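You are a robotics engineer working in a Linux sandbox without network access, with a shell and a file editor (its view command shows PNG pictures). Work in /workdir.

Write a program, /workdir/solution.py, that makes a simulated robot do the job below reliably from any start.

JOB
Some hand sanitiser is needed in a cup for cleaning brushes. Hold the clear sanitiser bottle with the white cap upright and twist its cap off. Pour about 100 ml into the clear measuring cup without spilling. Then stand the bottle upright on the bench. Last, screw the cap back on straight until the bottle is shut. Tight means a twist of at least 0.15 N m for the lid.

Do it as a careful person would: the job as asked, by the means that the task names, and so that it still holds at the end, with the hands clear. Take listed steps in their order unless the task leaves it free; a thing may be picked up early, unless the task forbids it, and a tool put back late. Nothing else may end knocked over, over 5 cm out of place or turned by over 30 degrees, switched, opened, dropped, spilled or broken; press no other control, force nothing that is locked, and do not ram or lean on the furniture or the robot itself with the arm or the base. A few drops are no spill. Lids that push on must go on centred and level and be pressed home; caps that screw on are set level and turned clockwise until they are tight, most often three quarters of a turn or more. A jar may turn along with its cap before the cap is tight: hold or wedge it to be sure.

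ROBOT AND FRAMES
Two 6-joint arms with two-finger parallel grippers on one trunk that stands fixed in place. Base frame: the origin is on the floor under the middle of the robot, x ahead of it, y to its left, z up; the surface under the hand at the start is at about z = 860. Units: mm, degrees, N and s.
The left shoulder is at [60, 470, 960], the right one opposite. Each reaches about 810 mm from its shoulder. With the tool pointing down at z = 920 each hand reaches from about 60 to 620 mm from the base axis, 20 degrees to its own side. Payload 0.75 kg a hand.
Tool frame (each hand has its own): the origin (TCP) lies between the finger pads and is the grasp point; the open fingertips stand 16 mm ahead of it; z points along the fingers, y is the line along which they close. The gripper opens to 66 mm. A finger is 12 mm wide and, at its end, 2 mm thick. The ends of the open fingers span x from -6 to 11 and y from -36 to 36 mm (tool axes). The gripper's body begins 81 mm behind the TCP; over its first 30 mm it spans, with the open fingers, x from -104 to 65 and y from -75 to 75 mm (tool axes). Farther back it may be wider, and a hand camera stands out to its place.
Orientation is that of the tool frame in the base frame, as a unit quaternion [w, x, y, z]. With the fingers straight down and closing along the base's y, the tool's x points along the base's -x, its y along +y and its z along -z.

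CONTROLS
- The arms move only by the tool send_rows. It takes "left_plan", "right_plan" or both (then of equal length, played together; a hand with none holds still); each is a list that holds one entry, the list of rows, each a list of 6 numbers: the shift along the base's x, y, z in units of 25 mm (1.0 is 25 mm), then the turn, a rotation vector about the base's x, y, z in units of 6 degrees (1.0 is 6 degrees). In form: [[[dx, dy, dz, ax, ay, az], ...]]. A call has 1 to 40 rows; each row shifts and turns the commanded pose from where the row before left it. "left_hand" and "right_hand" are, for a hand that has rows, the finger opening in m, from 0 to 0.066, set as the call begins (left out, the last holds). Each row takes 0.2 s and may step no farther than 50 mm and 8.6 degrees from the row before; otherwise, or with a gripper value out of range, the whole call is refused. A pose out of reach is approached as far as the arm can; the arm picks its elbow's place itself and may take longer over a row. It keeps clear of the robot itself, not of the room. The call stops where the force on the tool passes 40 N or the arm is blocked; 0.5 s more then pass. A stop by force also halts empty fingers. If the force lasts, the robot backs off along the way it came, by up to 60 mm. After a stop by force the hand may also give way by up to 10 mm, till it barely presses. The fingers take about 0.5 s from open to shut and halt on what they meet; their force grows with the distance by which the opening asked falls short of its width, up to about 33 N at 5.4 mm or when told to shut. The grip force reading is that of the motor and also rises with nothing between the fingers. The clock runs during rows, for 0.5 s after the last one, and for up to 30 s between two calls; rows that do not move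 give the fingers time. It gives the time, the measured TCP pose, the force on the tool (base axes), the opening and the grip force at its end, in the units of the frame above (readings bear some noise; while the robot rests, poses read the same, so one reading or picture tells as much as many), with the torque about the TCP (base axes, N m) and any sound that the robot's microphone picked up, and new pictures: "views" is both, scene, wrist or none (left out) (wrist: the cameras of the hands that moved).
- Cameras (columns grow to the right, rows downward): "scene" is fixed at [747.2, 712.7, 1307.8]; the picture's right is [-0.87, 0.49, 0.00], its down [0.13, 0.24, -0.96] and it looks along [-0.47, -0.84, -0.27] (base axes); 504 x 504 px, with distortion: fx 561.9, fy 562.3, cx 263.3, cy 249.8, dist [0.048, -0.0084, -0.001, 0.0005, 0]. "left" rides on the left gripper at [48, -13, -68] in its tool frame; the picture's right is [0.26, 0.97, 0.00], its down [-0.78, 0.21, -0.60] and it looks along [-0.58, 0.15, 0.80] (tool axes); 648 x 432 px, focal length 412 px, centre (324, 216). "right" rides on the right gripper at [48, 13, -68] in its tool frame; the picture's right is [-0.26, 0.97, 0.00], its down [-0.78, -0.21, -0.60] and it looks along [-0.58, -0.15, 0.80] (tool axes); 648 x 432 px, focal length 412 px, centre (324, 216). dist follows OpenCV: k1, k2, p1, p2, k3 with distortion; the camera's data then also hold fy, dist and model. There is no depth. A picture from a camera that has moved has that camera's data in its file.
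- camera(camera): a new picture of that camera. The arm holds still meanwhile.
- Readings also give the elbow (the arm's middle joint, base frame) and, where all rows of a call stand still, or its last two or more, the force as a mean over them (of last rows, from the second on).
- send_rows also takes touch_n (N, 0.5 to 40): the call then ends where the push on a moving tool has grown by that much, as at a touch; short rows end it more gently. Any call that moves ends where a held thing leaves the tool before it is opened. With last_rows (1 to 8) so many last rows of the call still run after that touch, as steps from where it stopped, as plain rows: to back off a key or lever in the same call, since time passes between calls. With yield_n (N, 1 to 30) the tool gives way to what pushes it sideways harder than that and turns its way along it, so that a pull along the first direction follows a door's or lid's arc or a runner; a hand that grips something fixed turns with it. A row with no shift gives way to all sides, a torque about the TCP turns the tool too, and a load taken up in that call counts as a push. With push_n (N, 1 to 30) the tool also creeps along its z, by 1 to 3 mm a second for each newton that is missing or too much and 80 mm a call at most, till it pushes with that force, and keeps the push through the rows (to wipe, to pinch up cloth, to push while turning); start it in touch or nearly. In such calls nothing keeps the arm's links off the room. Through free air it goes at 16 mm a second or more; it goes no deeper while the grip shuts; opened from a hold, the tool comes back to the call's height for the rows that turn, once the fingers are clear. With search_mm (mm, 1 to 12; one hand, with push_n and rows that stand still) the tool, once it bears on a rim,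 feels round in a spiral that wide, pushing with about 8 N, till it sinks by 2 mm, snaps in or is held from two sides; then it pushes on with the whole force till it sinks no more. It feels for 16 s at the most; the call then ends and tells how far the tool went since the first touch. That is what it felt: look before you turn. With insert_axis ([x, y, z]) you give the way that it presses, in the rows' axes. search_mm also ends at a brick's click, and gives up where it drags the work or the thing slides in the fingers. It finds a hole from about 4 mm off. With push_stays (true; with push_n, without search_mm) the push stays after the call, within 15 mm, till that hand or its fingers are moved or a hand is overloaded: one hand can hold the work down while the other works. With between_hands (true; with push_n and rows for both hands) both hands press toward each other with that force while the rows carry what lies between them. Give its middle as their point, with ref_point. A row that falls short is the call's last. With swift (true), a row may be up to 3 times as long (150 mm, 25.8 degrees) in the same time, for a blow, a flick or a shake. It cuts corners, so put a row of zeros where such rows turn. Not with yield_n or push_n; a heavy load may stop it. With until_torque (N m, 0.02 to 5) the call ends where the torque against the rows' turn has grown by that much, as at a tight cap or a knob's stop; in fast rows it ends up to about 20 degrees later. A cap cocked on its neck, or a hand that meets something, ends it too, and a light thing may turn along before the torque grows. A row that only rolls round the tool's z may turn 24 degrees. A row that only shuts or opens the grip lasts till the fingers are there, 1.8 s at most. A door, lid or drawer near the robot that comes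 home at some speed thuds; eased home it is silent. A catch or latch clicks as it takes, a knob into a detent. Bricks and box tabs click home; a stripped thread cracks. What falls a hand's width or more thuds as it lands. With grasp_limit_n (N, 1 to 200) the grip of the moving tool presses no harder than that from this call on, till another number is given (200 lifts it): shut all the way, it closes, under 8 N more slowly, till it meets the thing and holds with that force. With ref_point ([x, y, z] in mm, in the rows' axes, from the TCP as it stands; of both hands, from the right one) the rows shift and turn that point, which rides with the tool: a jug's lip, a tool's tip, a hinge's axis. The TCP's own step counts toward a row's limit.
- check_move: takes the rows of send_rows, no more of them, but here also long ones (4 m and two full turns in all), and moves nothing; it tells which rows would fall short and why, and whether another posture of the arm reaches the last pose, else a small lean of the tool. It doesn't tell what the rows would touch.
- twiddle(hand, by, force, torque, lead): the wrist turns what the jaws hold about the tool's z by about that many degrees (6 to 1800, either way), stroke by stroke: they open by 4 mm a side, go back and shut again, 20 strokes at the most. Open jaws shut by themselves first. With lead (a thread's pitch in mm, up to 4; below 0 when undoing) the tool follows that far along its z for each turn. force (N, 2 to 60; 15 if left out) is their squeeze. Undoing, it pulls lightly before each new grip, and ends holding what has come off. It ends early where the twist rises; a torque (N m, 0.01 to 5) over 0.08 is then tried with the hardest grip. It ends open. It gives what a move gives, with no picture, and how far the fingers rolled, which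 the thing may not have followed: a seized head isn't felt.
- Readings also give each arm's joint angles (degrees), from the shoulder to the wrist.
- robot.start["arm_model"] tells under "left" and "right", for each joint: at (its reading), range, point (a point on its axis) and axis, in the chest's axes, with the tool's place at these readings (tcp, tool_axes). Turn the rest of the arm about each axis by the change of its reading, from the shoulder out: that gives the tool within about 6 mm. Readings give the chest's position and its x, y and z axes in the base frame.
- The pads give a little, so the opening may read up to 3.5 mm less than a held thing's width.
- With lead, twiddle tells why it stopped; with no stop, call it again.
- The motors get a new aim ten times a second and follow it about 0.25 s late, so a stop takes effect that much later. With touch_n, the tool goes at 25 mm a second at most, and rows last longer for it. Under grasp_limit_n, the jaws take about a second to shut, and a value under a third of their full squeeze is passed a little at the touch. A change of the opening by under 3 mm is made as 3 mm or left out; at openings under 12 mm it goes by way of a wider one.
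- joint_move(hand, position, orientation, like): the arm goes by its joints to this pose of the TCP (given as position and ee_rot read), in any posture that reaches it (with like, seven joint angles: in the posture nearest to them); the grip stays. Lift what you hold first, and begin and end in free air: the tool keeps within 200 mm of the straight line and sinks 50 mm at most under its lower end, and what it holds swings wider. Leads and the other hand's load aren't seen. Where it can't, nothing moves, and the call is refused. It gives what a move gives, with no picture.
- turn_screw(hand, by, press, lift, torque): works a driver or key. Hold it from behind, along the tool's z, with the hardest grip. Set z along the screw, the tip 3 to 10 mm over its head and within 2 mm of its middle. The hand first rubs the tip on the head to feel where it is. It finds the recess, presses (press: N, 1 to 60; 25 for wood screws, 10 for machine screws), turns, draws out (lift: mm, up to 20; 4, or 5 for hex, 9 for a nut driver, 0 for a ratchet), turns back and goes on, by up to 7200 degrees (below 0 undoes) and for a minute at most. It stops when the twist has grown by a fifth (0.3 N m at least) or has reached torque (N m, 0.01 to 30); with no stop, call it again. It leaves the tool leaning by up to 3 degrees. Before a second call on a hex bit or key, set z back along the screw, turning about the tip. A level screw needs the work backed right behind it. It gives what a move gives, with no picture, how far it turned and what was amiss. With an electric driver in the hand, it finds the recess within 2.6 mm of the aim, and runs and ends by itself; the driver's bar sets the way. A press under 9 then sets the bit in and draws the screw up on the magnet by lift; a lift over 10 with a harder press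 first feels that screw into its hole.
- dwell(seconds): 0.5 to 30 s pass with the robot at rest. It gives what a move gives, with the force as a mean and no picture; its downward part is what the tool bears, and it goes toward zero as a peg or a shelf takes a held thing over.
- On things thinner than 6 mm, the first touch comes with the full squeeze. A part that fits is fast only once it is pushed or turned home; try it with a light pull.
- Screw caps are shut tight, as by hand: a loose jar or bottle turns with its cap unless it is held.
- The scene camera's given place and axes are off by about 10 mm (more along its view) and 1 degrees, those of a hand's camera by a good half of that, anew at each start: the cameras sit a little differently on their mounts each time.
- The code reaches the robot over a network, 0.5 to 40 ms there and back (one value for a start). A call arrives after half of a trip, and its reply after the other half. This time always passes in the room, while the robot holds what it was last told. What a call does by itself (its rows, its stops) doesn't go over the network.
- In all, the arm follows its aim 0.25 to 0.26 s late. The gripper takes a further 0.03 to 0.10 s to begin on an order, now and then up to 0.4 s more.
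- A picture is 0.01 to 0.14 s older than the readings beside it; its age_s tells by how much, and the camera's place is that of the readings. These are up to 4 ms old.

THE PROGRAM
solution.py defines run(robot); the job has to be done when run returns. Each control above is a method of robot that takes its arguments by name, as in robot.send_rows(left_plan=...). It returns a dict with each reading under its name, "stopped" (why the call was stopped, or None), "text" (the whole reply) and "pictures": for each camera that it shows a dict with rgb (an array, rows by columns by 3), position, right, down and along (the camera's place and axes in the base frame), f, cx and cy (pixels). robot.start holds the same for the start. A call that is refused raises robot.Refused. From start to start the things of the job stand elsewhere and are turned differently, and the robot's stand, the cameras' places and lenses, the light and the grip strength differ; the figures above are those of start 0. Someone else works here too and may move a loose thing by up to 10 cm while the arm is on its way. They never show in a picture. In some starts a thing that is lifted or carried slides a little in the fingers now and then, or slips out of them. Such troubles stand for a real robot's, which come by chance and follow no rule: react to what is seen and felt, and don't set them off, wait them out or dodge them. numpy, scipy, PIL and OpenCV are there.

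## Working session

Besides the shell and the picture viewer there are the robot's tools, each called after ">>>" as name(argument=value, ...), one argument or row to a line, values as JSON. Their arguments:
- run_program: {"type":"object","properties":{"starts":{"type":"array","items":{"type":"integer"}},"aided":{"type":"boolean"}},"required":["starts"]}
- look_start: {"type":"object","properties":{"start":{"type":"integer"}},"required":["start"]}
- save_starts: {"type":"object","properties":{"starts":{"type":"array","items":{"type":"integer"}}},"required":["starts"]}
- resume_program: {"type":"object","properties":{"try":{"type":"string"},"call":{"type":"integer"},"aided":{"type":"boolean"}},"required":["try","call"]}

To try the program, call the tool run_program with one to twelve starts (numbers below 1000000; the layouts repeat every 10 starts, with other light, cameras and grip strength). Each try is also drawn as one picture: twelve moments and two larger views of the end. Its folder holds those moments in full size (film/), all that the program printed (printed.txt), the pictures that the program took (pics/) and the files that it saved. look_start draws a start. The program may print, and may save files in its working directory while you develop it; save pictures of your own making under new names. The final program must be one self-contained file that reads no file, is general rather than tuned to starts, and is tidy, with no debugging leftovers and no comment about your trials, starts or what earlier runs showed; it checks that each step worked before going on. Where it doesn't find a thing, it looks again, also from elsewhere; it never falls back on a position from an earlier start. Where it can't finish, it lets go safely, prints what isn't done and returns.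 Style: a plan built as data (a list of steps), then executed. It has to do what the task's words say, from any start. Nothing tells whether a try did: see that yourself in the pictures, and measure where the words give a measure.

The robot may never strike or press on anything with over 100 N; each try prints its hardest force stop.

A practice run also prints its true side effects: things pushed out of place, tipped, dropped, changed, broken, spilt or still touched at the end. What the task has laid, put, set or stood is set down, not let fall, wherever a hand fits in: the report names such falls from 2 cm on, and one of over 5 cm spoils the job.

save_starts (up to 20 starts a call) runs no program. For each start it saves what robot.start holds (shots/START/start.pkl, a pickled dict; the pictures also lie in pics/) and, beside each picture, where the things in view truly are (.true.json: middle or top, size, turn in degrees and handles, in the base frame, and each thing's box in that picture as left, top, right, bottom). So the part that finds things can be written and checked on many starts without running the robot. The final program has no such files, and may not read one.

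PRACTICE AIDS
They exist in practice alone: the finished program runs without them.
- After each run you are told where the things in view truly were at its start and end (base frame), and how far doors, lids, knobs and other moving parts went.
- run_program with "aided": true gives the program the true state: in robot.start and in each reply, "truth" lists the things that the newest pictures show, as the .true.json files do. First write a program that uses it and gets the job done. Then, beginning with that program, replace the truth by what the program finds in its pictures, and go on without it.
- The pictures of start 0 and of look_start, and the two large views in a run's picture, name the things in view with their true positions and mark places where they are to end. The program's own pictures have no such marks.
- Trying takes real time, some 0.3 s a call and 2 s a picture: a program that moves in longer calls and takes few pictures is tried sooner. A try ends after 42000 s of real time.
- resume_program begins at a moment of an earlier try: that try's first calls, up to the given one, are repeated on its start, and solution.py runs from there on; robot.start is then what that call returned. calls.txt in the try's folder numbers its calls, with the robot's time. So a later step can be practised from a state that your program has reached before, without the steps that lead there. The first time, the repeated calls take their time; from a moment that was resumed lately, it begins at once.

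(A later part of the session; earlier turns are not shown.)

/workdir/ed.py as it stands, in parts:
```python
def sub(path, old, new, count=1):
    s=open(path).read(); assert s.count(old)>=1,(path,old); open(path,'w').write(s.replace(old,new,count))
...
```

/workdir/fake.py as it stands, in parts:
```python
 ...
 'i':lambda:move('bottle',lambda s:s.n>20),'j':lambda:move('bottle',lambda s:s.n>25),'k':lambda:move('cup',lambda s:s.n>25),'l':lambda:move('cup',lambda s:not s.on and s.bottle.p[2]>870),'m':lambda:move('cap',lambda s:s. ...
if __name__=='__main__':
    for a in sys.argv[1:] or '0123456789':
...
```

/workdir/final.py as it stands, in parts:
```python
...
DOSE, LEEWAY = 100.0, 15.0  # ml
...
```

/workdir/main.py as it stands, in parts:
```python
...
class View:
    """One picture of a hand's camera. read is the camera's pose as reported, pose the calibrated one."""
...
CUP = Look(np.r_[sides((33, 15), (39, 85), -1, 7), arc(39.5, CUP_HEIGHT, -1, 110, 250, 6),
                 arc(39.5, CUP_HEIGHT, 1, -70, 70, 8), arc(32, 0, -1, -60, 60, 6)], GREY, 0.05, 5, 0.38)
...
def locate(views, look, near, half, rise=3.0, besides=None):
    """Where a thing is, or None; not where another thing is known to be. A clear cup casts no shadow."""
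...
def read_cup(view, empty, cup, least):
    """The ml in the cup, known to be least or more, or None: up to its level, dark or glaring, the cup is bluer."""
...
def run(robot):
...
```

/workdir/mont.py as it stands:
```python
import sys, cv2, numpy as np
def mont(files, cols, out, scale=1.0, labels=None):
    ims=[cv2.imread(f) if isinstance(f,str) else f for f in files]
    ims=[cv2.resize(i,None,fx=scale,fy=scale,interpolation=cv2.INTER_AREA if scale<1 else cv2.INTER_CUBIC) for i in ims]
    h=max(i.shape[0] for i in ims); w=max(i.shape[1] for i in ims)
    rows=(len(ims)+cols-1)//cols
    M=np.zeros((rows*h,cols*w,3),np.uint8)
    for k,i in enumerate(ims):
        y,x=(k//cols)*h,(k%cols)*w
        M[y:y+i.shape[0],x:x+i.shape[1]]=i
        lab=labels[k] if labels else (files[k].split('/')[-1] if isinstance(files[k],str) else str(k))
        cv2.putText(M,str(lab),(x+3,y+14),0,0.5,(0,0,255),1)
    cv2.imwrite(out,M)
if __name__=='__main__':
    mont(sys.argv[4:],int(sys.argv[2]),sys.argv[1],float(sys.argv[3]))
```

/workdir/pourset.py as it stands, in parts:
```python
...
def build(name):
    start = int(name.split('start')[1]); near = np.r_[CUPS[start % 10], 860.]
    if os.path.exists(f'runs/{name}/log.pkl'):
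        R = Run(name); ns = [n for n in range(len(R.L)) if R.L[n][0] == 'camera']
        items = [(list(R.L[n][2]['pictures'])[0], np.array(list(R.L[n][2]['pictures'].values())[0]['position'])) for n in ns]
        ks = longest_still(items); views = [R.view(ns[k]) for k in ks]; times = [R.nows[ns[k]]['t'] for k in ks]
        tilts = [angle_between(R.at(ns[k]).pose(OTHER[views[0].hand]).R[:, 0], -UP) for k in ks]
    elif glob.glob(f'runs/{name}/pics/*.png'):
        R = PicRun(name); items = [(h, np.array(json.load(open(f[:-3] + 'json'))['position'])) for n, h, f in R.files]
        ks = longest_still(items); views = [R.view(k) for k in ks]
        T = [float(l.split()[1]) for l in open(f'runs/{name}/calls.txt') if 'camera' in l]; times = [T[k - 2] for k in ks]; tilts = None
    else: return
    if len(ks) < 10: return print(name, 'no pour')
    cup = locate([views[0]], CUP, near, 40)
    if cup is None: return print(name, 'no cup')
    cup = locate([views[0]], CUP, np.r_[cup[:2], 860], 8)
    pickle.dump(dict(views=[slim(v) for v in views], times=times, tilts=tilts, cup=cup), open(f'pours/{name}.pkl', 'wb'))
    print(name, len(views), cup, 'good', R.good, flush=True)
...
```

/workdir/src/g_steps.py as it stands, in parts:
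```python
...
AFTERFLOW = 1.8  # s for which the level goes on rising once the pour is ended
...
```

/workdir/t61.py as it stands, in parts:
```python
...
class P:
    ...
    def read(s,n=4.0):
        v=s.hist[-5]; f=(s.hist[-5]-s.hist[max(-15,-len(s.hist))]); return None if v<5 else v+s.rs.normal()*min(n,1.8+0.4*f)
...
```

```bash
cd /workdir && sed -n 1175,1195p solution.py; echo ...; sed -n 1640,1796p solution.py
```

```text
ELSEWHERE = np.array([25, -20, 0, -8, -4, 12], float)  # added to them for each further survey
MOVED = 15.0  # a thing found farther than this from its place has been moved
STRETCH = 70.0  # how far the bottle is carried between two looks at the grip
BODY_GAP = 42.0  # fingers that close farther than this are not on the bottle's body
FIRST_TILT, LAST_TILT = 66.0, 104.0
FAST_FLOW, SLOW_FLOW = 8.0, 3.0  # ml a second
AFTERFLOW = 1.8  # s for which the level goes on rising once the pour is ended
TIGHT = 0.22  # N m
LEAST_TURN = 200.0  # a cap that resists sooner is cocked

# Where the neck is taken to be, from where its ring is seen (in the helper's tool); one for each try.
SEAT_AIMS = ((0.3, 0, 0), (0.3, 0, 0), (-0.4, 0, 0), (0.9, 0, 0), (0.3, -0.8, 0), (0.3, 0.8, 0))


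class Job:
    """What is known and what has been chosen so far."""

    def __init__(self, robot):
        self.rig = Rig(robot)
        self.surveys = 0
        self.bottle = self.cup = None  # their feet
...

def pick_cap_up(job):
    rig, hand = job.rig, job.helper
    find_cap(job)
    pose, = choose(cap_ways(hand, job.cap, job.everything(), job.other_arm(hand)), "there is no clear way to the cap")
    job.travel(hand, pose.shifted(UP * 38))
    close_on_cap(job, pose)
    job.cap = None
    rig.go(hand, *up_from_cap(hand, rig.pose(hand)), shift=20)


def cap_in_reach(job):
    """Whether the bottle, held on its spot, leaves the helper a way to a cap that lies on the bench."""
    busy = balls_along(job.holder, [holding(job.spot, job.heading)], laden=True)
    return job.cap is None or np.isfinite(least(cap_ways(job.helper, job.cap, job.things(), busy)))


def move_cap(job):
    """Hold the bottle aside and lay the cap down farther from its spot."""
    right_bottle(job)
    carry_bottle(job, choose_aside(job.holder, job.rig.pose(job.holder), job.cap, job.spots, job.things()))
    pick_cap_up(job)
    clear_helper(job)


def take_cap(job):
    """Get the cap into the helper's fingers, off the bottle unless it is known to lie on the bench."""
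    if job.cap is not None:
        pick_cap_up(job)
    elif job.capped or not job.holds_cap():
        twist_cap_off(job)


def seat_cap(job):
    """Set the held cap level on the neck, lined up with it in one picture that shows both."""
    rig, hand = job.rig, job.helper
    foot = job.bottle + UP * (job.shut - BENCH - SHUT_HEIGHT)
    over = over_cap(hand, foot + UP * (SHUT_HEIGHT + CAP_LIFT), -WOUND_UP)
    rig.go(hand, raised(rig.pose(hand), over.p[2]), shift=15)
    rig.go(hand, *[forward(hand, q) for q in by_joints(hand, rig.pose(hand), over, 6)[1:]], rotation=8, rest=1)
    rig.settle(hand, over, beside=3, height=5, tries=2)
    view, held = job.see_cap()
    foot = locate([view], RING_BEHIND_CAP, foot, 25, rise=1)
    if foot is None:
        raise Trouble("the neck is not to be seen")
    mouth = foot + over.R @ next(job.seat_aims) + UP * BOTTLE_HEIGHT
    ready = level_cap(job, held, mouth + UP * (CAP_HEIGHT + 5))
    rig.go(hand, ready, shift=8, rest=1)
    rig.settle(hand, ready, beside=0.7, height=3, tries=8)
    floor = ready.p[2] - (ready * held).p[2] + job.shut + SEATED
    proud = rig.lower(hand, floor, keep=5)
    if abs(proud) > 4:
        raise Trouble("the cap does not sink onto the neck")
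    job.capped = True


def tighten_cap(job):
    """Turn the seated cap till it has resisted twice at the same place. Returns how far it has turned."""
    rig, hand = job.rig, job.helper
    resisted = turned = 0
    for _ in range(8):
        if rig.joints(hand)[5] > WOUND_UP - 25 or not job.holds_cap():
            grip_cap_on_neck(job, 0)
        before = rig.joints(hand)[5]
        stopped = rig.screw(hand, min(WOUND_UP, before + 60) if resisted else WOUND_UP, 4 if resisted else 8.2,
                            until_torque=TIGHT)["stopped"] or ""
        stroke = rig.joints(hand)[5] - before
        resisted, turned = ("torque" in stopped) * (1 + resisted * (stroke < 25)), turned + stroke
        if resisted == 2:
            return turned
    raise Trouble("the cap does not get tight")


def screw_cap_on(job):
    rig, hand = job.rig, job.helper
    seat_cap(job)
    if tighten_cap(job) < LEAST_TURN:
        raise Trouble("the cap sits cocked")
    rig.fingers(hand, 66)
    rig.go(hand, raised(rig.pose(hand), job.shut + CAP_GRIP + 38), shift=10, rest=2)
    top = locate([rig.look(hand)], CAP_TOP, np.r_[job.bottle[:2], job.shut], 25, rise=10)
    if top is None or top[2] > job.shut + 6:
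        raise Trouble("the cap is not seen to be down on the neck")


def clear_helper(job):
    if job.holds_cap() and not job.capped:
        job.rig.go(job.helper, raised(job.rig.pose(job.helper), job.shut + CAP_GRIP + CAP_LIFT), shift=15)
        lay_cap_down(job)
    job.watching = False
    job.rig.fingers(job.helper, 66)
    job.park(job.helper)


def clear_holder(job):
    if job.holds_bottle():
        set_bottle_down_here(job)
    back_off(job)


# ---------------------------------------------------------------- the plan

# A step is tried so many times. Before each try, whatever it needs and does not have is remedied.
Step = collections.namedtuple("Step", "name action needs tries")
Need = collections.namedtuple("Need", "met remedy")

CLEAR_WAYS = Need(lambda job: not job.stuck, rearrange)
POURING_HAND = Need(lambda job: not (job.stuck or job.relay), rearrange)
BOTTLE_HELD = Need(Job.grips_bottle, grip_bottle)
BOTTLE_STANDING = Need(Job.bottle_stands, stand_bottle)
CAP_OFF = Need(lambda job: not job.capped and (job.cap is not None or job.holds_cap()), take_cap)
CAP_IN_REACH = Need(cap_in_reach, move_cap)
CAP_HELD = Need(lambda job: not job.capped and job.holds_cap(), take_cap)
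CUP_IN_VIEW = Need(lambda job: job.watching, watch_cup)

PLAN = [
    Step("find the bottle and the cup", survey, (), 3),
    Step("share the work between the hands", share_work, (), 2),
    Step("take the bottle", take_bottle, (CLEAR_WAYS,), 6),
    Step("stand the bottle where both hands reach it", stand_bottle, (CLEAR_WAYS, BOTTLE_HELD), 6),
    Step("twist the cap off", take_cap, (POURING_HAND, BOTTLE_HELD, BOTTLE_STANDING), 6),
    Step("lay the cap down", lay_cap_down, (CAP_OFF,), 5),
    Step("pour %.0f ml" % DOSE, pour, (CLEAR_WAYS, BOTTLE_HELD, CUP_IN_VIEW), 8),
    Step("stand the bottle on the bench", stand_bottle, (CLEAR_WAYS, BOTTLE_HELD), 6),
    Step("screw the cap on", screw_cap_on, (CLEAR_WAYS, BOTTLE_HELD, CAP_IN_REACH, BOTTLE_STANDING, CAP_HELD), 12),
]
LETTING_GO = [
    Step("take the cap's hand away", clear_helper, (), 2),
    Step("take the bottle's hand away", clear_holder, (), 3),
]


def attempt(job, step):
    """Whether the step has worked within its tries."""
    for _ in range(step.tries):
        try:
            for need in step.needs:
                if not need.met(job):
                    need.remedy(job)
            step.action(job)
            return True
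        except Exception as trouble:  # whatever it is, the hands still have to let go in the end
            print("Trying to %s: %s." % (step.name, trouble))
            job.stuck = isinstance(trouble, NoWay)
    return False


def run(robot):
    job = Job(robot)
    left = list(PLAN)
    while left and attempt(job, left[0]):
        left.pop(0)
    if job.holder:
        left += [step for step in LETTING_GO if not attempt(job, step)]
    undone = [step.name for step in left] + ["stop pouring in time"] * int(job.poured > DOSE + LEEWAY)
    print("The cup reads %.0f ml of the %.0f wanted." % (job.poured, DOSE))
    print("Not done: %s." % "; ".join(undone) if undone else "All steps are done.")
```

```bash
cd /workdir && grep -n -E "DOSE|LEEWAY|AFTERFLOW|FAST_FLOW|SLOW_FLOW" solution.py; n=$(grep -n "^def watch_cup" solution.py | cut -d: -f1); m=$(grep -n "^def pick_cap_up" solution.py | cut -d: -f1); sed -n "${n},${m}p" solution.py
```

```text
22:DOSE, LEEWAY = 100.0, 15.0  # ml
1180:FAST_FLOW, SLOW_FLOW = 8.0, 3.0  # ml a second
1181:AFTERFLOW = 1.8  # s for which the level goes on rising once the pour is ended
1341:    cap = job.cap if job.poured > DOSE - LEEWAY else None
1602:    while job.poured + AFTERFLOW * rate < DOSE and tilt < LAST_TILT:
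1603:        wanted, time = FAST_FLOW if job.poured < 0.35 * DOSE else SLOW_FLOW, rig.now["t"]
1611:        elif job.poured > 0.2 * DOSE:
1633:        if job.poured > DOSE - 5 or tilt > LAST_TILT - 3:
1637:    if job.poured < DOSE - LEEWAY:
1762:    Step("pour %.0f ml" % DOSE, pour, (CLEAR_WAYS, BOTTLE_HELD, CUP_IN_VIEW), 8),
1794:    undone = [step.name for step in left] + ["stop pouring in time"] * int(job.poured > DOSE + LEEWAY)
1795:    print("The cup reads %.0f ml of the %.0f wanted." % (job.poured, DOSE))
def watch_cup(job):
    rig, hand = job.rig, job.helper
    right_bottle(job)
    job.empty, bottle = None, job.held_bottle().p
    for _ in range(3):
        plans = pour_plans(job.holder, rig.calibration.camera(hand), rig.pose(job.holder), job.cup, job.clutter())
        job.pour_heading, job.pour_side, pose = choose(plans, "there is no clear way to pour and to watch the cup")
        job.travel(hand, pose)
        before, seen = job.cup, locate([rig.look(hand)], CUP, job.cup, 130, besides=bottle)
        job.cup = on_bench(job.seek(hand, CUP, job.cup, 50, bottle) if seen is None else seen)
        job.watching = seen is not None and np.linalg.norm(job.cup - before) < MOVED
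        if job.watching:
            return
    raise Trouble("the cup cannot be kept in view")


def see_cup(job):
    """The helper's view of the cup, which has to stand where it stood, and its foot in that view."""
    view = job.rig.look(job.helper)
    seen = locate([view], CUP, job.cup, 8)
    job.watching = seen is not None and np.linalg.norm(seen - job.cup) < MOVED
    if not job.watching:
        raise Trouble("the cup is not where it was")
    return view, seen


def check_cup(job):
    """Look at the cup unless the holder is in the way."""
    eye = job.rig.pose(job.helper).to_world(job.rig.calibration.camera(job.helper).p)
    if room_between(line_of_sight(eye, job.cup + UP * 45), job.other_arm(job.helper)) > 15:
        see_cup(job)


def tip(job, tilt, pace=5.0, **options):
    """Tip the bottle, with its lip over the cup, from where it is to another tilt."""
    tilts = np.linspace(job.tilt(), tilt, math.ceil(abs(tilt - job.tilt()) / pace + 1e-6) + 1)[1:]
    job.rig.go(job.holder, *[job.pouring(t) for t in tilts], rotation=pace + 1, **options)


def right_bottle(job):
    if job.holds_bottle() and abs(job.rig.pose(job.holder).R[2, 1]) > 0.3:
        tip(job, 0, rest=1)


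def dose(job, cup, tilt):
    """Tip further, slowly, till the cup is about to hold its dose; then stop the flow and read the still cup."""
    rig, rate = job.rig, 0.0
    while job.poured + AFTERFLOW * rate < DOSE and tilt < LAST_TILT:
        wanted, time = FAST_FLOW if job.poured < 0.35 * DOSE else SLOW_FLOW, rig.now["t"]
        tilt += min(0.15 * wanted - 0.05 * rate, 0.8) if job.poured else 1.3
        rig.go(job.holder, job.pouring(tilt), rest=1)
        reading = read_cup(rig.look(job.helper), job.empty, cup, job.poured - 15)
        if reading is not None:
            gain = (reading - job.poured) / 2  # smoothed, since the level sloshes
            rate = max(0.0, 0.7 * rate + 0.3 * gain / (rig.now["t"] - time))
            job.poured += gain
        elif job.poured > 0.2 * DOSE:
            break
    tip(job, tilt - 12, pace=4, rest=8)
    reading = read_cup(rig.look(job.helper), job.empty, cup, job.poured - 20)
    if reading is None:
        raise Trouble("the level in the cup cannot be read")
    job.poured = reading
    return tilt


def pour(job):
    right_bottle(job)
    carry_bottle(job, job.pouring(0), (Job.check_grip, check_cup))
    for tilt in (28, 55):
        tip(job, tilt, rest=1)
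        job.check_grip()
    tip(job, FIRST_TILT, pace=3)
    job.rig.settle(job.holder, job.pouring(FIRST_TILT), beside=3, height=4, tilt=1, tries=2)
    view, cup = see_cup(job)
    job.empty, tilt = view if job.poured == 0 else job.empty, FIRST_TILT
    for _ in range(6):
        tilt = dose(job, cup, tilt) - 2
        if job.poured > DOSE - 5 or tilt > LAST_TILT - 3:
            break
        tip(job, tilt, pace=2.5)
    right_bottle(job)
    if job.poured < DOSE - LEEWAY:
        raise Trouble("the cup holds only %.0f ml" % job.poured)


def pick_cap_up(job):
```

```bash
cd /workdir && cat t57.py; ls runs/025_start73/pics | head -8; ls runs/025_start73/pics | wc -l; sed -n 95,200p runs/025_start73/calls.txt | tr '\n' ';' | cut -c1-3500; echo; cat dev_solution.py | head -70
```

```text
"""t57.py run... : last picture of the still cup in each run, cropped upright round the true cup"""
from dv import *
import json,sys
CUPS={0:(377,217),1:(563,51),2:(459,133),3:(310,263),4:(524,-2),5:(391,157),6:(593,183),7:(443,-57),8:(481,225),9:(430,154)}
ims=[];lab=[]
for name in sys.argv[1:]:
    fs=[f for f in sorted(glob.glob(f'runs/{name}/pics/*.png')) if 'scene' not in f]
    hands=[f.split('_')[-1][:-4] for f in fs]; best_=(0,0); k=0
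    while k<len(fs):
        j=k
        while j<len(fs) and hands[j]==hands[k]: j+=1
        best_=max(best_,(j-k,j-1)) if k>30 else best_; k=j
    f=fs[best_[1]]; p=json.load(open(f[:-4]+'.json')); p['rgb']=cv2.imread(f)[:,:,::-1]
    v=View(hands[best_[1]],p,None); c=np.r_[CUPS[int(name.split('start')[1])%10],905.]
    ims.append(crop(v,c,130,150,3.0)); lab.append(name[4:]+' '+f.split('/')[-1][:3]+' '+[l for l in open(f'runs/{name}/printed.txt') if 'reads' in l][0].split()[3])
out(ims,4 if len(ims)!=5 else 5,lab,1.0 if len(ims)!=5 else 0.82)
000_left.json
000_left.png
000_right.json
000_right.png
000_scene.json
000_scene.png
003_left.json
003_left.png
188
95 123.3 s camera;96 125.4 s send_rows;97 125.4 s camera;98 127.0 s send_rows;99 127.9 s send_rows;100 127.9 s camera;101 128.9 s send_rows;102 128.9 s camera;103 129.8 s send_rows;104 129.9 s camera;105 130.8 s send_rows;106 130.8 s camera;107 131.8 s send_rows;108 131.8 s camera;109 132.7 s send_rows;110 132.8 s camera;111 133.7 s send_rows;112 133.7 s camera;113 134.7 s send_rows;114 134.7 s camera;115 135.6 s send_rows;116 135.6 s camera;117 136.7 s send_rows;118 136.7 s camera;119 137.6 s send_rows;120 137.6 s camera;121 138.6 s send_rows;122 138.6 s camera;123 139.6 s send_rows;124 139.6 s camera;125 140.5 s send_rows;126 140.5 s camera;127 141.5 s send_rows;128 141.5 s camera;129 142.4 s send_rows;130 142.4 s camera;131 143.4 s send_rows;132 143.4 s camera;133 144.3 s send_rows;134 144.3 s camera;135 145.3 s send_rows;136 145.3 s camera;137 146.4 s send_rows;138 146.5 s camera;139 147.4 s send_rows;140 147.4 s camera;141 148.4 s send_rows;142 148.4 s camera;143 149.3 s send_rows;144 149.3 s camera;145 150.3 s send_rows;146 150.3 s camera;147 151.2 s send_rows;148 151.3 s camera;149 152.2 s send_rows;150 152.2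 s camera;151 153.2 s send_rows;152 153.2 s camera;153 154.3 s send_rows;154 154.3 s camera;155 155.3 s send_rows;156 155.3 s camera;157 156.3 s send_rows;158 156.3 s camera;159 157.2 s send_rows;160 157.2 s camera;161 158.2 s send_rows;162 158.2 s camera;163 159.2 s send_rows;164 159.2 s camera;165 160.1 s send_rows;166 160.1 s camera;167 161.1 s send_rows;168 161.1 s camera;169 162.1 s send_rows;170 162.1 s camera;171 165.0 s send_rows;172 165.1 s camera;173 169.3 s send_rows;174 169.3 s camera;175 170.5 s send_rows;176 170.5 s camera;177 171.7 s send_rows;178 171.7 s camera;179 173.3 s send_rows;180 173.4 s camera;181 175.0 s send_rows;182 175.0 s camera;183 176.6 s send_rows;184 178.5 s send_rows;185 179.6 s send_rows;186 180.4 s send_rows;187 180.4 s camera;188 182.0 s send_rows;189 182.0 s camera;190 183.0 s send_rows;191 183.9 s send_rows;192 185.2 s send_rows;193 185.3 s camera;194 186.7 s send_rows;195 187.8 s send_rows;196 188.5 s send_rows;197 188.6 s camera;198 189.9 s send_rows;199 192.5 s joint_move;200 193.6 s send_rows;

import sys,os
sys.path.insert(0,'/workdir')
import harness,main
import numpy as np
START=int(os.getcwd().split('start')[-1])
def after(index,fault):
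    step=main.PLAN[index]; left=[fault]
    def action(job):
        step.action(job)
        if left: print('FAULT after',step.name); left.pop()(job)
    main.PLAN[index]=step._replace(action=action)
def drop_cap(job):
    rig,h=job.rig,job.helper
    way=np.array([45,-75*main.SIDE[h],0.]); rig.go(h,rig.pose(h).shifted(way),rest=1); rig.fingers(h,66); rig.fingers(h,0)
def stuck(job): job.stuck=True
def relay(job):
    hand=main.OTHER[job.holder]
    _,spot,heading=main.best(main.spot_options(hand,job.things(),job.spots))[0]
    job.holder,job.helper,job.spot,job.heading,job.relay=hand,main.OTHER[hand],spot,heading,True
def short_first():
    old=main.dose; first=[1]
    def dose(job,cup,tilt):
        main.DOSE=88.0 if first else 100.0; first.clear()
        try: return old(job,cup,tilt)
        finally: main.DOSE=100.0
    main.dose=dose
def faults():
    if START in (23,55): short_first()
def go(tap):
    if os.path.exists('/workdir/FAULTS'): faults()
    main.TAP.append(tap); main.run(tap)
def run(robot): harness.run(robot,go)
```

```bash
cd /workdir && sed -n 1,40p dv.py; n=$(grep -n "^def read_cup" solution.py | cut -d: -f1); sed -n "$((n-30)),$((n+45))p" solution.py; grep -n "^def locate" -A22 solution.py; ls runs | tail -30 | tr '\n' ' '
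```

```text
"""dev: load a run's log, calibrate from its survey, give calibrated Views."""
import harness,pickle,os,glob
from main import *
from mont import mont
np.set_printoptions(precision=1,suppress=True,linewidth=200)
def runs(pat): return sorted((os.path.basename(d) for d in glob.glob('/workdir/runs/'+pat)),key=lambda r:(r[:3],int(r.split('start')[1])))
class Run:
    def __init__(s,run,ncal=18):
        s.name=run; s.L=harness.read(run); s.rig=Rig(type('R',(),{'start':harness.unpack(s.L[0][2])})); s.nows=[]; now=None; s.T=[]; tap=harness.Tap.__new__(harness.Tap); tap.__dict__['truth']={}
        for name,kw,r in s.L:
            if 'left_position' in r: now=r
            s.nows.append(now); tap._t(r); s.T.append(dict(tap.truth))
        f=f'/workdir/runs/{run}/cal.pkl'; C=s.cal=s.rig.calibration
        s.survey=[s.view(n,c) for n in range(ncal+1) for c in s.L[n][2].get('pictures',{}) if c!='scene']
        if os.path.exists(f):
            C.errors,C.free,C.lift,st,s.good=pickle.load(open(f,'rb'))
            for v,k in zip(s.survey,st): v.stray=k; v.free=C.free[v.hand]; C.place(v)
        else:
            C.add(s.survey); s.good=C.solve(); pickle.dump((C.errors,C.free,C.lift,[v.stray for v in s.survey],s.good),open(f,'wb'))
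    def at(s,n): s.rig.now=s.nows[n]; return s.rig
    def cams(s,cam): return [n for n,(_,_,r) in enumerate(s.L) if cam in r.get('pictures',{})]
    def tags(s,tag): return [int(l.split()[0]) for l in open(f'/workdir/runs/{s.name}/out.txt') if l[0].isdigit() and l.split(' ',1)[1].startswith(tag+' ')]
    def last(s,n,cam): return max(k for k in s.cams(cam) if k<=n)
    def view(s,n,c=None):
        P=harness.unpack(s.L[n][2])['pictures']; c=c or list(P)[0]; rig=s.at(n)
        if c=='scene': return View(c,P[c],None)
        v=View(c,P[c],rig.joints(c)); v.free=rig.calibration.free.get(c,v.free); rig.calibration.place(v); return v
    def foot(s,n,k='mixing cup'): return np.r_[s.T[n][k]['centre'][:2],860.]
def crop(v,centre,w,h,out=3.0,img=None):
    """Upright virtual view centred on a point: w x h mm at `out` px per mm."""
    d=centre-v.pose.p; z=unit(d); x=unit(np.cross(z,UP)); y=np.cross(z,x)
    gx,gy=np.meshgrid((np.arange(int(w*out))-w*out/2)/out,(np.arange(int(h*out))-h*out/2)/out)
    p=v.project(centre+gx[...,None]*x+gy[...,None]*y).astype(np.float32)
    return cv2.remap(v.rgb if img is None else img,p[...,0],p[...,1],cv2.INTER_CUBIC)[:,:,::-1].copy()
def seen(v,p,m=0):
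    x,y=v.project(p); return m<=x<648-m and m<=y<432-m and v.free[int(y),int(x)]>0
def out(ims,cols,labels=None,scale=1.0): mont(ims,cols,'view/a.png',scale,labels)
def drawn(v,outline,centre,at,w,h,o=3.0,axis=UP,img=None):
    """crop with an outline's points drawn."""
    im=crop(v,at,w,h,o,img); pts=trace(v,outline,centre,axis)[0][0]
def bottle_in_hand(view, tool, before):
    """The bottle's foot in the tool that holds it; it may have slid and swivelled between the pads."""
    def model(numbers):
        height, swivel, sideways, ahead = numbers
        return Pose([0, sideways, ahead], about_y(swivel - 90)) * Pose(-UP * height)

    trials = np.insert(grid([118, 0, 0], [27, 24, 3], 1.5), 3, 0, 1)
    return find_held(view, RING_FROM_BELOW, tool, model, [GRIP_HEIGHT, 0, 0, 0], trials, [15, 6, 3, 3], before)


def cap_in_hand(view, tool):
    """The top of the cap in the tool that holds it from above."""
    def model(numbers):
        return Pose(numbers[:3], about_y(180 + numbers[3]))

    trials = np.concatenate([np.insert(grid([1, 0, 4], [9, 1, 8], 1), 3, tilt, 1) for tilt in range(-20, 21, 10)])
    return find_held(view, HELD_CAP, tool, model, [1, 0, CAP_GRIP, 0], trials, [5, 2, 5, 10])


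def volume_in_cup(level):
    """The ml under a level so high over the bench."""
    low, high = CUP_BORE + CUP_FLARE * CUP_FLOOR, CUP_BORE + CUP_FLARE * level
    return math.pi * max(0.0, level - CUP_FLOOR) * (low ** 2 + low * high + high ** 2) / 3000


def blueness(view, points):
    rgb = cv2.GaussianBlur(np.float32(view.rgb), (0, 0), 0.8) + 8
    return view.sample(np.where(view.free, np.log(rgb[..., 2] / rgb[..., 0]), np.nan), points)


def read_cup(view, empty, cup, least):
    """The ml in the cup, known to be least or more, or None: up to its level, dark or glaring, the cup is bluer."""
    levels = np.arange(-10, 70, 0.5)
    far_wall = np.concatenate([arc(CUP_BORE + CUP_FLARE * level, level, 0, 120, 240, 32) for level in levels])
    points = trace(view, far_wall, cup)[0].reshape(len(levels), -1, 3)
    change = blueness(view, points) - (blueness(empty, points) if empty else 0)
    wet = np.nan_to_num(np.clip((change - np.nanmedian(change[levels > 45])) / 0.06, 0, 1)).mean(1)
    volumes = np.array([volume_in_cup(level) for level in levels[19:-20]])
    scores = np.convolve(wet, np.repeat([-0.05, 0.05], 20), "valid") * (volumes >= least)
    return volumes[np.argmax(scores)] if scores.max() > 0.4 else None


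def map_bench(views, known):
    """Clear spots on the bench, and cylinders (x, y, radius, top) round all that stands there but the known."""
    cells = grid([480, 0, BENCH], [330, 620, 0], 10)
    light = []
    for view in views:
        seen = view.sample(np.where(view.free, cv2.GaussianBlur(np.float32(view.rgb.max(2)), (0, 0), 2), np.nan), cells)
        light.append(seen / np.nanpercentile(seen, 65))
    cells = cells.reshape(len(np.unique(cells[:, 0])), -1, 3)
    light = np.ma.median(np.ma.masked_invalid(light), 0).filled(np.nan).reshape(cells.shape[:2])
    light /= ndimage.percentile_filter(np.nan_to_num(light, nan=0.9), 75, 19)
    dark = ndimage.binary_opening(light < 0.9, np.ones((3, 3)))
    for foot in known:
        dark &= np.linalg.norm(cells - foot, axis=2) > 70
    bare = ndimage.binary_opening(np.isfinite(light) & ~dark, np.ones((5, 5)))
    spots = cells[::3, ::3][ndimage.distance_transform_edt(np.pad(bare, 1))[1:-1:3, 1:-1:3] > 4.5]
    left, others = dark & (np.cumsum(bare, 0) > 3), []
    depth = 10 * ndimage.distance_transform_edt(left)
    while left.any():
        k = np.unravel_index(np.argmax(depth * left), left.shape)
        others.append([*cells[k][:2], depth[k] + 12, BENCH + 140])
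        left &= np.linalg.norm(cells - cells[k], axis=2) > depth[k] + 22
    return list(spots), others


# ---------------------------------------------------------------- moving the arms

DEAD_BAND = np.array([0.3, 1.7, 0.9, 0.1, 0.3, 0.1])  # command that a joint's friction swallows on reversing
SAG = np.array([0.0, -1.0, -0.5, 0.0, 0.0, 0.0])  # how far the command leads a joint, friction aside
STILL = [0.0] * 6
BORNE = 17.0  # N; the joints' friction alone reads less than this


class Trouble(Exception):
    """A step did not work out."""
583:def locate(views, look, near, half, rise=3.0, besides=None):
584-    """Where a thing is, or None; not where another thing is known to be. A clear cup casts no shadow."""
585-    for score, centre in candidates(views, look, near, half, rise):
586-        taken = besides is not None and math.dist(centre[:2], besides[:2]) < 55
587-        if score > look.enough and not taken and not (look is CUP and shadow(views, centre) > 0.16):
588-            return centre
589-    return None
590-
591-
592-def shadow(views, foot):
593-    """By what share the bench is darker just before a cup's foot than farther from it."""
594-    shares = []
595-    for view in views:
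596-        light = view.shades(1.5, GREY)
597-        close, far = (view.sample(light, trace(view, arc(r, 0, 0, -50, 50, 9), foot)[0][0]) for r in (39, 75))
598-        shares += [1 - a / b for a, b in zip(close, far) if np.isfinite(a + b) and b > 0.5]
599-    return np.median(shares) if shares else 0.0
600-
601-
602-def find_held(view, look, tool, model, usual, trials, spread, before=None):
603-    """The pose in the tool's frame, model(numbers), of a thing that the hand holds; None if it is not seen.
604-
605-    It takes more evidence to find it far from the pose that it had before.
018_start51 018_start52 018_start53 018_start54 019_start55 019_start56 019_start57 019_start58 019_start59 021_start23 021_start29 021_start41 021_start42 021_start55 021_start58 022_start60 022_start61 022_start62 022_start63 022_start64 024_start65 024_start66 024_start67 024_start68 024_start69 025_start70 025_start71 025_start72 025_start73 025_start74 
```

```bash
cd /workdir && cat > t65.py <<'EOF'
"""t65.py run... : replay the level readings of a pour from the saved pictures"""
from dv import *
import json,sys
CUPS={0:(377,217),1:(563,51),2:(459,133),3:(310,263),4:(524,-2),5:(391,157),6:(593,183),7:(443,-57),8:(481,225),9:(430,154)}
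def load(f,hand):
    p=json.load(open(f[:-4]+'.json')); p['rgb']=cv2.imread(f)[:,:,::-1].copy()
    return View(hand,p,None)
def replay(name):
    fs=[f for f in sorted(glob.glob(f'runs/{name}/pics/*.png')) if 'scene' not in f]
    hands=[f.split('_')[-1][:-4] for f in fs]; b=(0,0,0); k=0
    while k<len(fs):
        j=k
        while j<len(fs) and hands[j]==hands[k]: j+=1
        if k>30: b=max(b,(j-k,k,j))
        k=j
    T={int(l.split()[0]):float(l.split()[1]) for l in open(f'runs/{name}/calls.txt') if l[0].isdigit()}
    vs=[load(f,hands[b[1]]) for f in fs[b[1]:b[2]]]; ts=[T[int(f.split('/')[-1][:3])] for f in fs[b[1]:b[2]]]
    c=np.r_[CUPS[int(name.split('start')[1])%10],860.]
    cup=locate([vs[0]],CUP,c,50,rise=3)
    if cup is None: return name,None,None
    r=[read_cup(v,vs[0],cup,0) for v in vs[1:]]
    return name,ts[1:],r
if __name__=='__main__':
    from multiprocessing import Pool
    for name,ts,r in Pool(4).map(replay,sys.argv[1:]):
        own=[l for l in open(f'runs/{name}/printed.txt') if 'reads' in l][0].split()[3]
        print(name[4:],own,'-' if r is None else ' '.join('.' if x is None else '%.0f'%x for x in r))
EOF
timeout 550 python3 t65.py 022_start6{0,1,2,3,4} 024_start6{5,6,7,8,9} 025_start7{0,1,2,3,4}
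```

```text
start60 102 . . . . . . . . . . . . . . . . 15 26 36 51 62 72 81 84 90 88 91 91 93 100 98 111 112
start61 102 . . . . . . . . . . . . . . . 3 19 34 43 61 69 74 81 79 83 88 86 90 91 91 102 96 103
start62 105 . . . . . . . . . . . . . . . 8 17 25 41 46 64 76 79 83 79 81 91 95 98 96 100 105 109 114
start63 96 . . . . . . . . . . . . . . . 28 31 41 51 66 74 83 90 86 95 102 109 103 112 109
start64 109 . . . . . . . . . . . . . . . . . 0 0 0 14 22 30 36 46 49 44 49 54 56 54 64 61 64 67 67 71 77
start65 107 . . . . . . . . . . . . . . . . . 52 59 76 86 93 112 114 120 121 127 125 129 134 141 138 134 140 143 154 154
start66 102 . . . . . . . . . . . . . 8 14 26 39 56 62 76 90 93 90 98 93 98 95 102 107 111 112
start67 103 . . . . . . . . . . . . . . 17 19 33 47 52 69 77 77 81 79 91 90 90 88 93 100 103 109
start68 103 . . . . . . . . . . . . . . . 6 20 26 43 57 62 81 71 79 90 93 102 102 105 102 102 102 102 105 107 109 114
start69 102 . . . . . . . . . . . . . . 0 2 14 28 38 49 56 69 67 74 74 79 83 74 79 93 93
start70 102 . . . . . . . . . . . . . . 9 26 39 49 62 77 84 84 90 86 100 93 102 98 105 114 114
start71 103 . . . . . . . . . . . . . . 9 23 26 43 56 71 72 74 79 84 88 90 86 93 86 88 107 105
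start72 105 . . . . . . . . . . . . . . . . 0 23 38 46 56 69 77 79 79 88 90 90 98 96 96 95 100 109 109 116
start73 112 . . . . . . . . . . . . . . . 11 23 36 51 59 66 71 84 88 86 100 100 95 98 100 95 100 102 111 121 125
start74 112 . . . . . . . . . . . . . . . . . 0 0 8 23 33 41 56 59 61 66 72 71 72 76 77 77 81 81 83 88 93 100
```

```bash
cd /workdir && grep -n "AFTERFLOW\|DOSE - 5" src/*.py && cat build.py | head -30 && cat allfake.sh && cat ed.py
```

```text
src/g_steps.py:12:AFTERFLOW = 1.8  # s for which the level goes on rising once the pour is ended
src/g_steps.py:437:    while job.poured + AFTERFLOW * rate < DOSE and tilt < LAST_TILT:
src/g_steps.py:470:        if job.poured > DOSE - 5 or tilt > LAST_TILT - 3:
"""src/*.py -> main.py (with #D debug lines) and final.py (without)."""
import glob
files=sorted(glob.glob('/workdir/src/*.py'))
open('/workdir/main.py','w').write('\n\n'.join(open(f).read() for f in files))
src='\n\n'.join(open(f).read() for f in files if 'z_dev' not in f)
open('/workdir/final.py','w').write(''.join(l for l in src.splitlines(True) if not l.rstrip().endswith('#D')))
#!/bin/bash
# allfake.sh events...
for e in "$@"; do for i in 0 1 2 3 4 5 6 7 8 9; do echo $i$e; done; done | OMP_NUM_THREADS=1 xargs -P 2 -I{} sh -c 'python3 fake.py {} > /tmp/fk_{}.txt 2>&1'
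for e in "$@"; do for i in 0 1 2 3 4 5 6 7 8 9; do f=/tmp/fk_$i$e.txt; if grep -qE "Not done|!!|Traceback" $f; then echo "--- $i$e"; uniq -c $f | grep -v "cup reads" | cut -c1-200; else echo -n "$i$e ok($(grep -c Trying $f)) "; fi; done; echo; done
def sub(path, old, new, count=1):
    s=open(path).read(); assert s.count(old)>=1,(path,old); open(path,'w').write(s.replace(old,new,count))
def cut(path, first, nxt, new):
    s=open(path).read(); a=s.index(first); b=s.index(nxt,a) if nxt else len(s); open(path,'w').write(s[:a]+new+s[b:])
E_,F_,G_,H_,D_='src/e_motion.py','src/f_plan.py','src/g_steps.py','src/h_run.py','src/d_find.py'
```

```bash
cd /workdir && cp -r src bak/src_023 && python3 - <<'EOF'
from ed import *
G='src/g_steps.py'
sub(G,"AFTERFLOW = 1.8  # s for which the level goes on rising once the pour is ended\n",
      "AFTERFLOW, DRIBBLE = 1.8, 3.0  # once the pour is ended, it flows on for so many s and then drips so many ml\n")
sub(G,"while job.poured + AFTERFLOW * rate < DOSE and","while job.poured + AFTERFLOW * rate + DRIBBLE < DOSE and")
sub(G,"if job.poured > DOSE - 5 or","if job.poured > DOSE - 2 * DRIBBLE or")
EOF
python3 build.py && diff final.py solution.py; awk 'length>120' final.py | wc -l; (time timeout 560 ./allfake.sh "") 2>&1 | tail -8
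```

```text
1181c1181
< AFTERFLOW, DRIBBLE = 1.8, 3.0  # once the pour is ended, it flows on for so many s and then drips so many ml
---
> AFTERFLOW = 1.8  # s for which the level goes on rising once the pour is ended
1602c1602
<     while job.poured + AFTERFLOW * rate + DRIBBLE < DOSE and tilt < LAST_TILT:
---
>     while job.poured + AFTERFLOW * rate < DOSE and tilt < LAST_TILT:
1633c1633
<         if job.poured > DOSE - 2 * DRIBBLE or tilt > LAST_TILT - 3:
---
>         if job.poured > DOSE - 5 or tilt > LAST_TILT - 3:
0
0 ok(0) 1 ok(0) 2 ok(0) 3 ok(0) 4 ok(0) 5 ok(0) 6 ok(0) 7 ok(0) 8 ok(0) 9 ok(0) 

real	1m11.983s
user	2m11.232s
sys	0m0.583s
```

```bash
cd /workdir && python3 - <<'EOF'
from ed import *
sub('src/g_steps.py',"# once the pour is ended, it flows on for so many s and then drips so many ml","# after the pour is ended, the cup gains so many s of flow and so many ml more")
EOF
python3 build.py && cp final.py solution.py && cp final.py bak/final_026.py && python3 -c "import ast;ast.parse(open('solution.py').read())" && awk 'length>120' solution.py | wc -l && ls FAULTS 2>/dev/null
```

```text
0
```

>>> run_program(
  starts=[75,76,77,78,79],
  aided=false,
)

```text
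start 75: the program ran to its end; ended at 245 s after 224 calls; force stops 0; side effects: none; picture: runs/026_start75/film.png
truly, at the start (base frame, mm): sanitiser bottle middle [362.0, -104.0, 949.0], turned 109.0 degrees; mixing cup middle [391.0, 157.0, 908.0], turned -154.0 degrees; pouring bench top [650.0, 100.0, 860.0], turned -90.0 degrees; lid middle [362.0, -104.0, 1033.0], turned 109.0 degrees; mixing cup middle [434.0, 370.0, 908.0], turned 90.0 degrees
truly, at the end (base frame, mm): sanitiser bottle middle [265.0, -46.0, 949.0], turned 96.0 degrees; mixing cup middle [391.0, 157.0, 908.0], turned -154.0 degrees; pouring bench top [650.0, 100.0, 860.0], turned -90.0 degrees; lid middle [265.0, -46.0, 1034.0], turned 154.0 degrees
truly, parts that move: turntable dial turns from 0 (shut) to 120 (open) degrees: 0 at the start, 0 to 0 on the way, 0 at the end; pouring turntable plate turns from 0 (shut) to 360 (open) degrees: -0 at the start, -0 to -0 on the way, -0 at the end; pouring bench b one drawer slides from 0 (shut) to 400 (open) mm: 0 at the start, 0 to 0 on the way, 0 at the end; pouring bench c one drawer slides from 0 (shut) to 400 (open) mm: 0 at the start, 0 to 0 on the way, 0 at the end
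The cup reads 103 ml of the 100 wanted.
All steps are done.

start 76: the program ran to its end; ended at 255 s after 238 calls; force stops 0; side effects: none; picture: runs/026_start76/film.png
truly, at the start (base frame, mm): sanitiser bottle middle [446.0, 4.0, 949.0], turned -161.0 degrees; mixing cup middle [593.0, 183.0, 908.0], turned 158.0 degrees; lid middle [446.0, 4.0, 1033.0], turned -161.0 degrees
truly, at the end (base frame, mm): sanitiser bottle middle [320.0, -95.0, 949.0], turned -178.0 degrees; mixing cup middle [593.0, 183.0, 908.0], turned 158.0 degrees; pouring bench top [650.0, 200.0, 860.0], turned -90.0 degrees; lid middle [320.0, -95.0, 1034.0], turned -127.0 degrees; cat figure middle [596.0, -419.0, 934.0], turned -104.0 degrees
truly, parts that move: pouring turntable plate turns from 0 (shut) to 360 (open) degrees: -0 at the start, -0 to -0 on the way, -0 at the end; turntable dial turns from 0 (shut) to 120 (open) degrees: 0 at the start, 0 to 0 on the way, 0 at the end; pink paint pump slides from 0 (shut) to 22 (open) mm: -0 at the start, -0 to -0 on the way, -0 at the end; pouring bench b one drawer slides from 0 (shut) to 400 (open) mm: 0 at the start, 0 to 0 on the way, 0 at the end; pouring bench c one drawer slides from 0 (shut) to 400 (open) mm: 0 at the start, 0 to 0 on the way, 0 at the end; pouring bench c two drawer slides from 0 (shut) to 400 (open) mm: 0 at the start, 0 to 0 on the way, 0 at the end
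The cup reads 103 ml of the 100 wanted.
All steps are done.

start 77: the program ran to its end; ended at 268 s after 243 calls; force stops 0; side effects: none; picture: runs/026_start77/film.png
truly, at the start (base frame, mm): sanitiser bottle middle [552.0, -94.0, 949.0], turned -135.0 degrees; mixing cup middle [443.0, -57.0, 908.0], turned 36.0 degrees; pouring bench top [700.0, 150.0, 860.0], turned -90.0 degrees; lid middle [552.0, -94.0, 1033.0], turned -135.0 degrees
truly, at the end (base frame, mm): sanitiser bottle middle [293.0, 66.0, 949.0], turned -152.0 degrees; mixing cup middle [443.0, -57.0, 908.0], turned 36.0 degrees; pouring bench top [700.0, 150.0, 860.0], turned -90.0 degrees; lid middle [293.0, 66.0, 1034.0], turned -102.0 degrees; mixing cup middle [590.0, 382.0, 908.0], turned 90.0 degrees
truly, parts that move: turntable dial turns from 0 (shut) to 120 (open) degrees: 0 at the start, 0 to 0 on the way, 0 at the end; pouring turntable plate turns from 0 (shut) to 360 (open) degrees: -0 at the start, -0 to -0 on the way, -0 at the end; pouring bench b one drawer slides from 0 (shut) to 400 (open) mm: 0 at the start, 0 to 0 on the way, 0 at the end; pouring bench b two drawer slides from 0 (shut) to 400 (open) mm: 0 at the start, 0 to 0 on the way, 0 at the end
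Trying to screw the cap on: the cap does not sink onto the neck.
The cup reads 100 ml of the 100 wanted.
All steps are done.

start 78: the program ran to its end; ended at 254 s after 240 calls; force stops 0; side effects: none; picture: runs/026_start78/film.png
truly, at the start (base frame, mm): sanitiser bottle middle [417.0, 29.0, 949.0], turned 51.0 degrees; mixing cup middle [481.0, 225.0, 908.0], turned 2.0 degrees; pouring bench top [700.0, 150.0, 860.0], turned -90.0 degrees; lid middle [417.0, 29.0, 1033.0], turned 51.0 degrees; cat figure middle [646.0, -469.0, 934.0], turned -104.0 degrees; sponge middle [580.0, -610.0, 876.0]
truly, at the end (base frame, mm): sanitiser bottle middle [295.0, -77.0, 949.0], turned 30.0 degrees; mixing cup middle [481.0, 225.0, 908.0], turned 2.0 degrees; pouring bench top [700.0, 150.0, 860.0], turned -90.0 degrees; lid middle [295.0, -77.0, 1034.0], turned 82.0 degrees
truly, parts that move: pouring turntable plate turns from 0 (shut) to 360 (open) degrees: -0 at the start, -0 to -0 on the way, -0 at the end; turntable dial turns from 0 (shut) to 120 (open) degrees: 0 at the start, 0 to 0 on the way, 0 at the end; pouring bench b one drawer slides from 0 (shut) to 400 (open) mm: 0 at the start, 0 to 0 on the way, 0 at the end; pouring bench c one drawer slides from 0 (shut) to 400 (open) mm: 0 at the start, 0 to 0 on the way, 0 at the end
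Trying to screw the cap on: the cap does not sink onto the neck.
The cup reads 102 ml of the 100 wanted.
All steps are done.

start 79: the program ran to its end; ended at 249 s after 216 calls; force stops 0; side effects: none; picture: runs/026_start79/film.png
truly, at the start (base frame, mm): sanitiser bottle middle [388.0, -99.0, 949.0], turned -83.0 degrees; mixing cup middle [430.0, 154.0, 908.0], turned 111.0 degrees; pouring bench top [650.0, 100.0, 860.0], turned -90.0 degrees; lid middle [388.0, -99.0, 1033.0], turned -83.0 degrees; mixing cup middle [490.0, 370.0, 908.0], turned 90.0 degrees
truly, at the end (base frame, mm): sanitiser bottle middle [299.0, 70.0, 949.0], turned -62.0 degrees; mixing cup middle [430.0, 154.0, 908.0], turned 111.0 degrees; pouring bench top [650.0, 100.0, 860.0], turned -90.0 degrees; lid middle [299.0, 70.0, 1033.0], turned -14.0 degrees; mixing cup middle [490.0, 370.0, 908.0], turned 90.0 degrees; mixing cup middle [430.0, 490.0, 908.0], turned 90.0 degrees
truly, parts that move: turntable dial turns from 0 (shut) to 120 (open) degrees: 0 at the start, 0 to 0 on the way, 0 at the end; pouring bench b one drawer slides from 0 (shut) to 400 (open) mm: 0 at the start, 0 to 0 on the way, 0 at the end; pouring bench c one drawer slides from 0 (shut) to 400 (open) mm: 0 at the start, 0 to 0 on the way, 0 at the end; pouring turntable plate turns from 0 (shut) to 360 (open) degrees: -0 at the start, -0 to -0 on the way, -0 at the end
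The cup reads 96 ml of the 100 wanted.
All steps are done.
```

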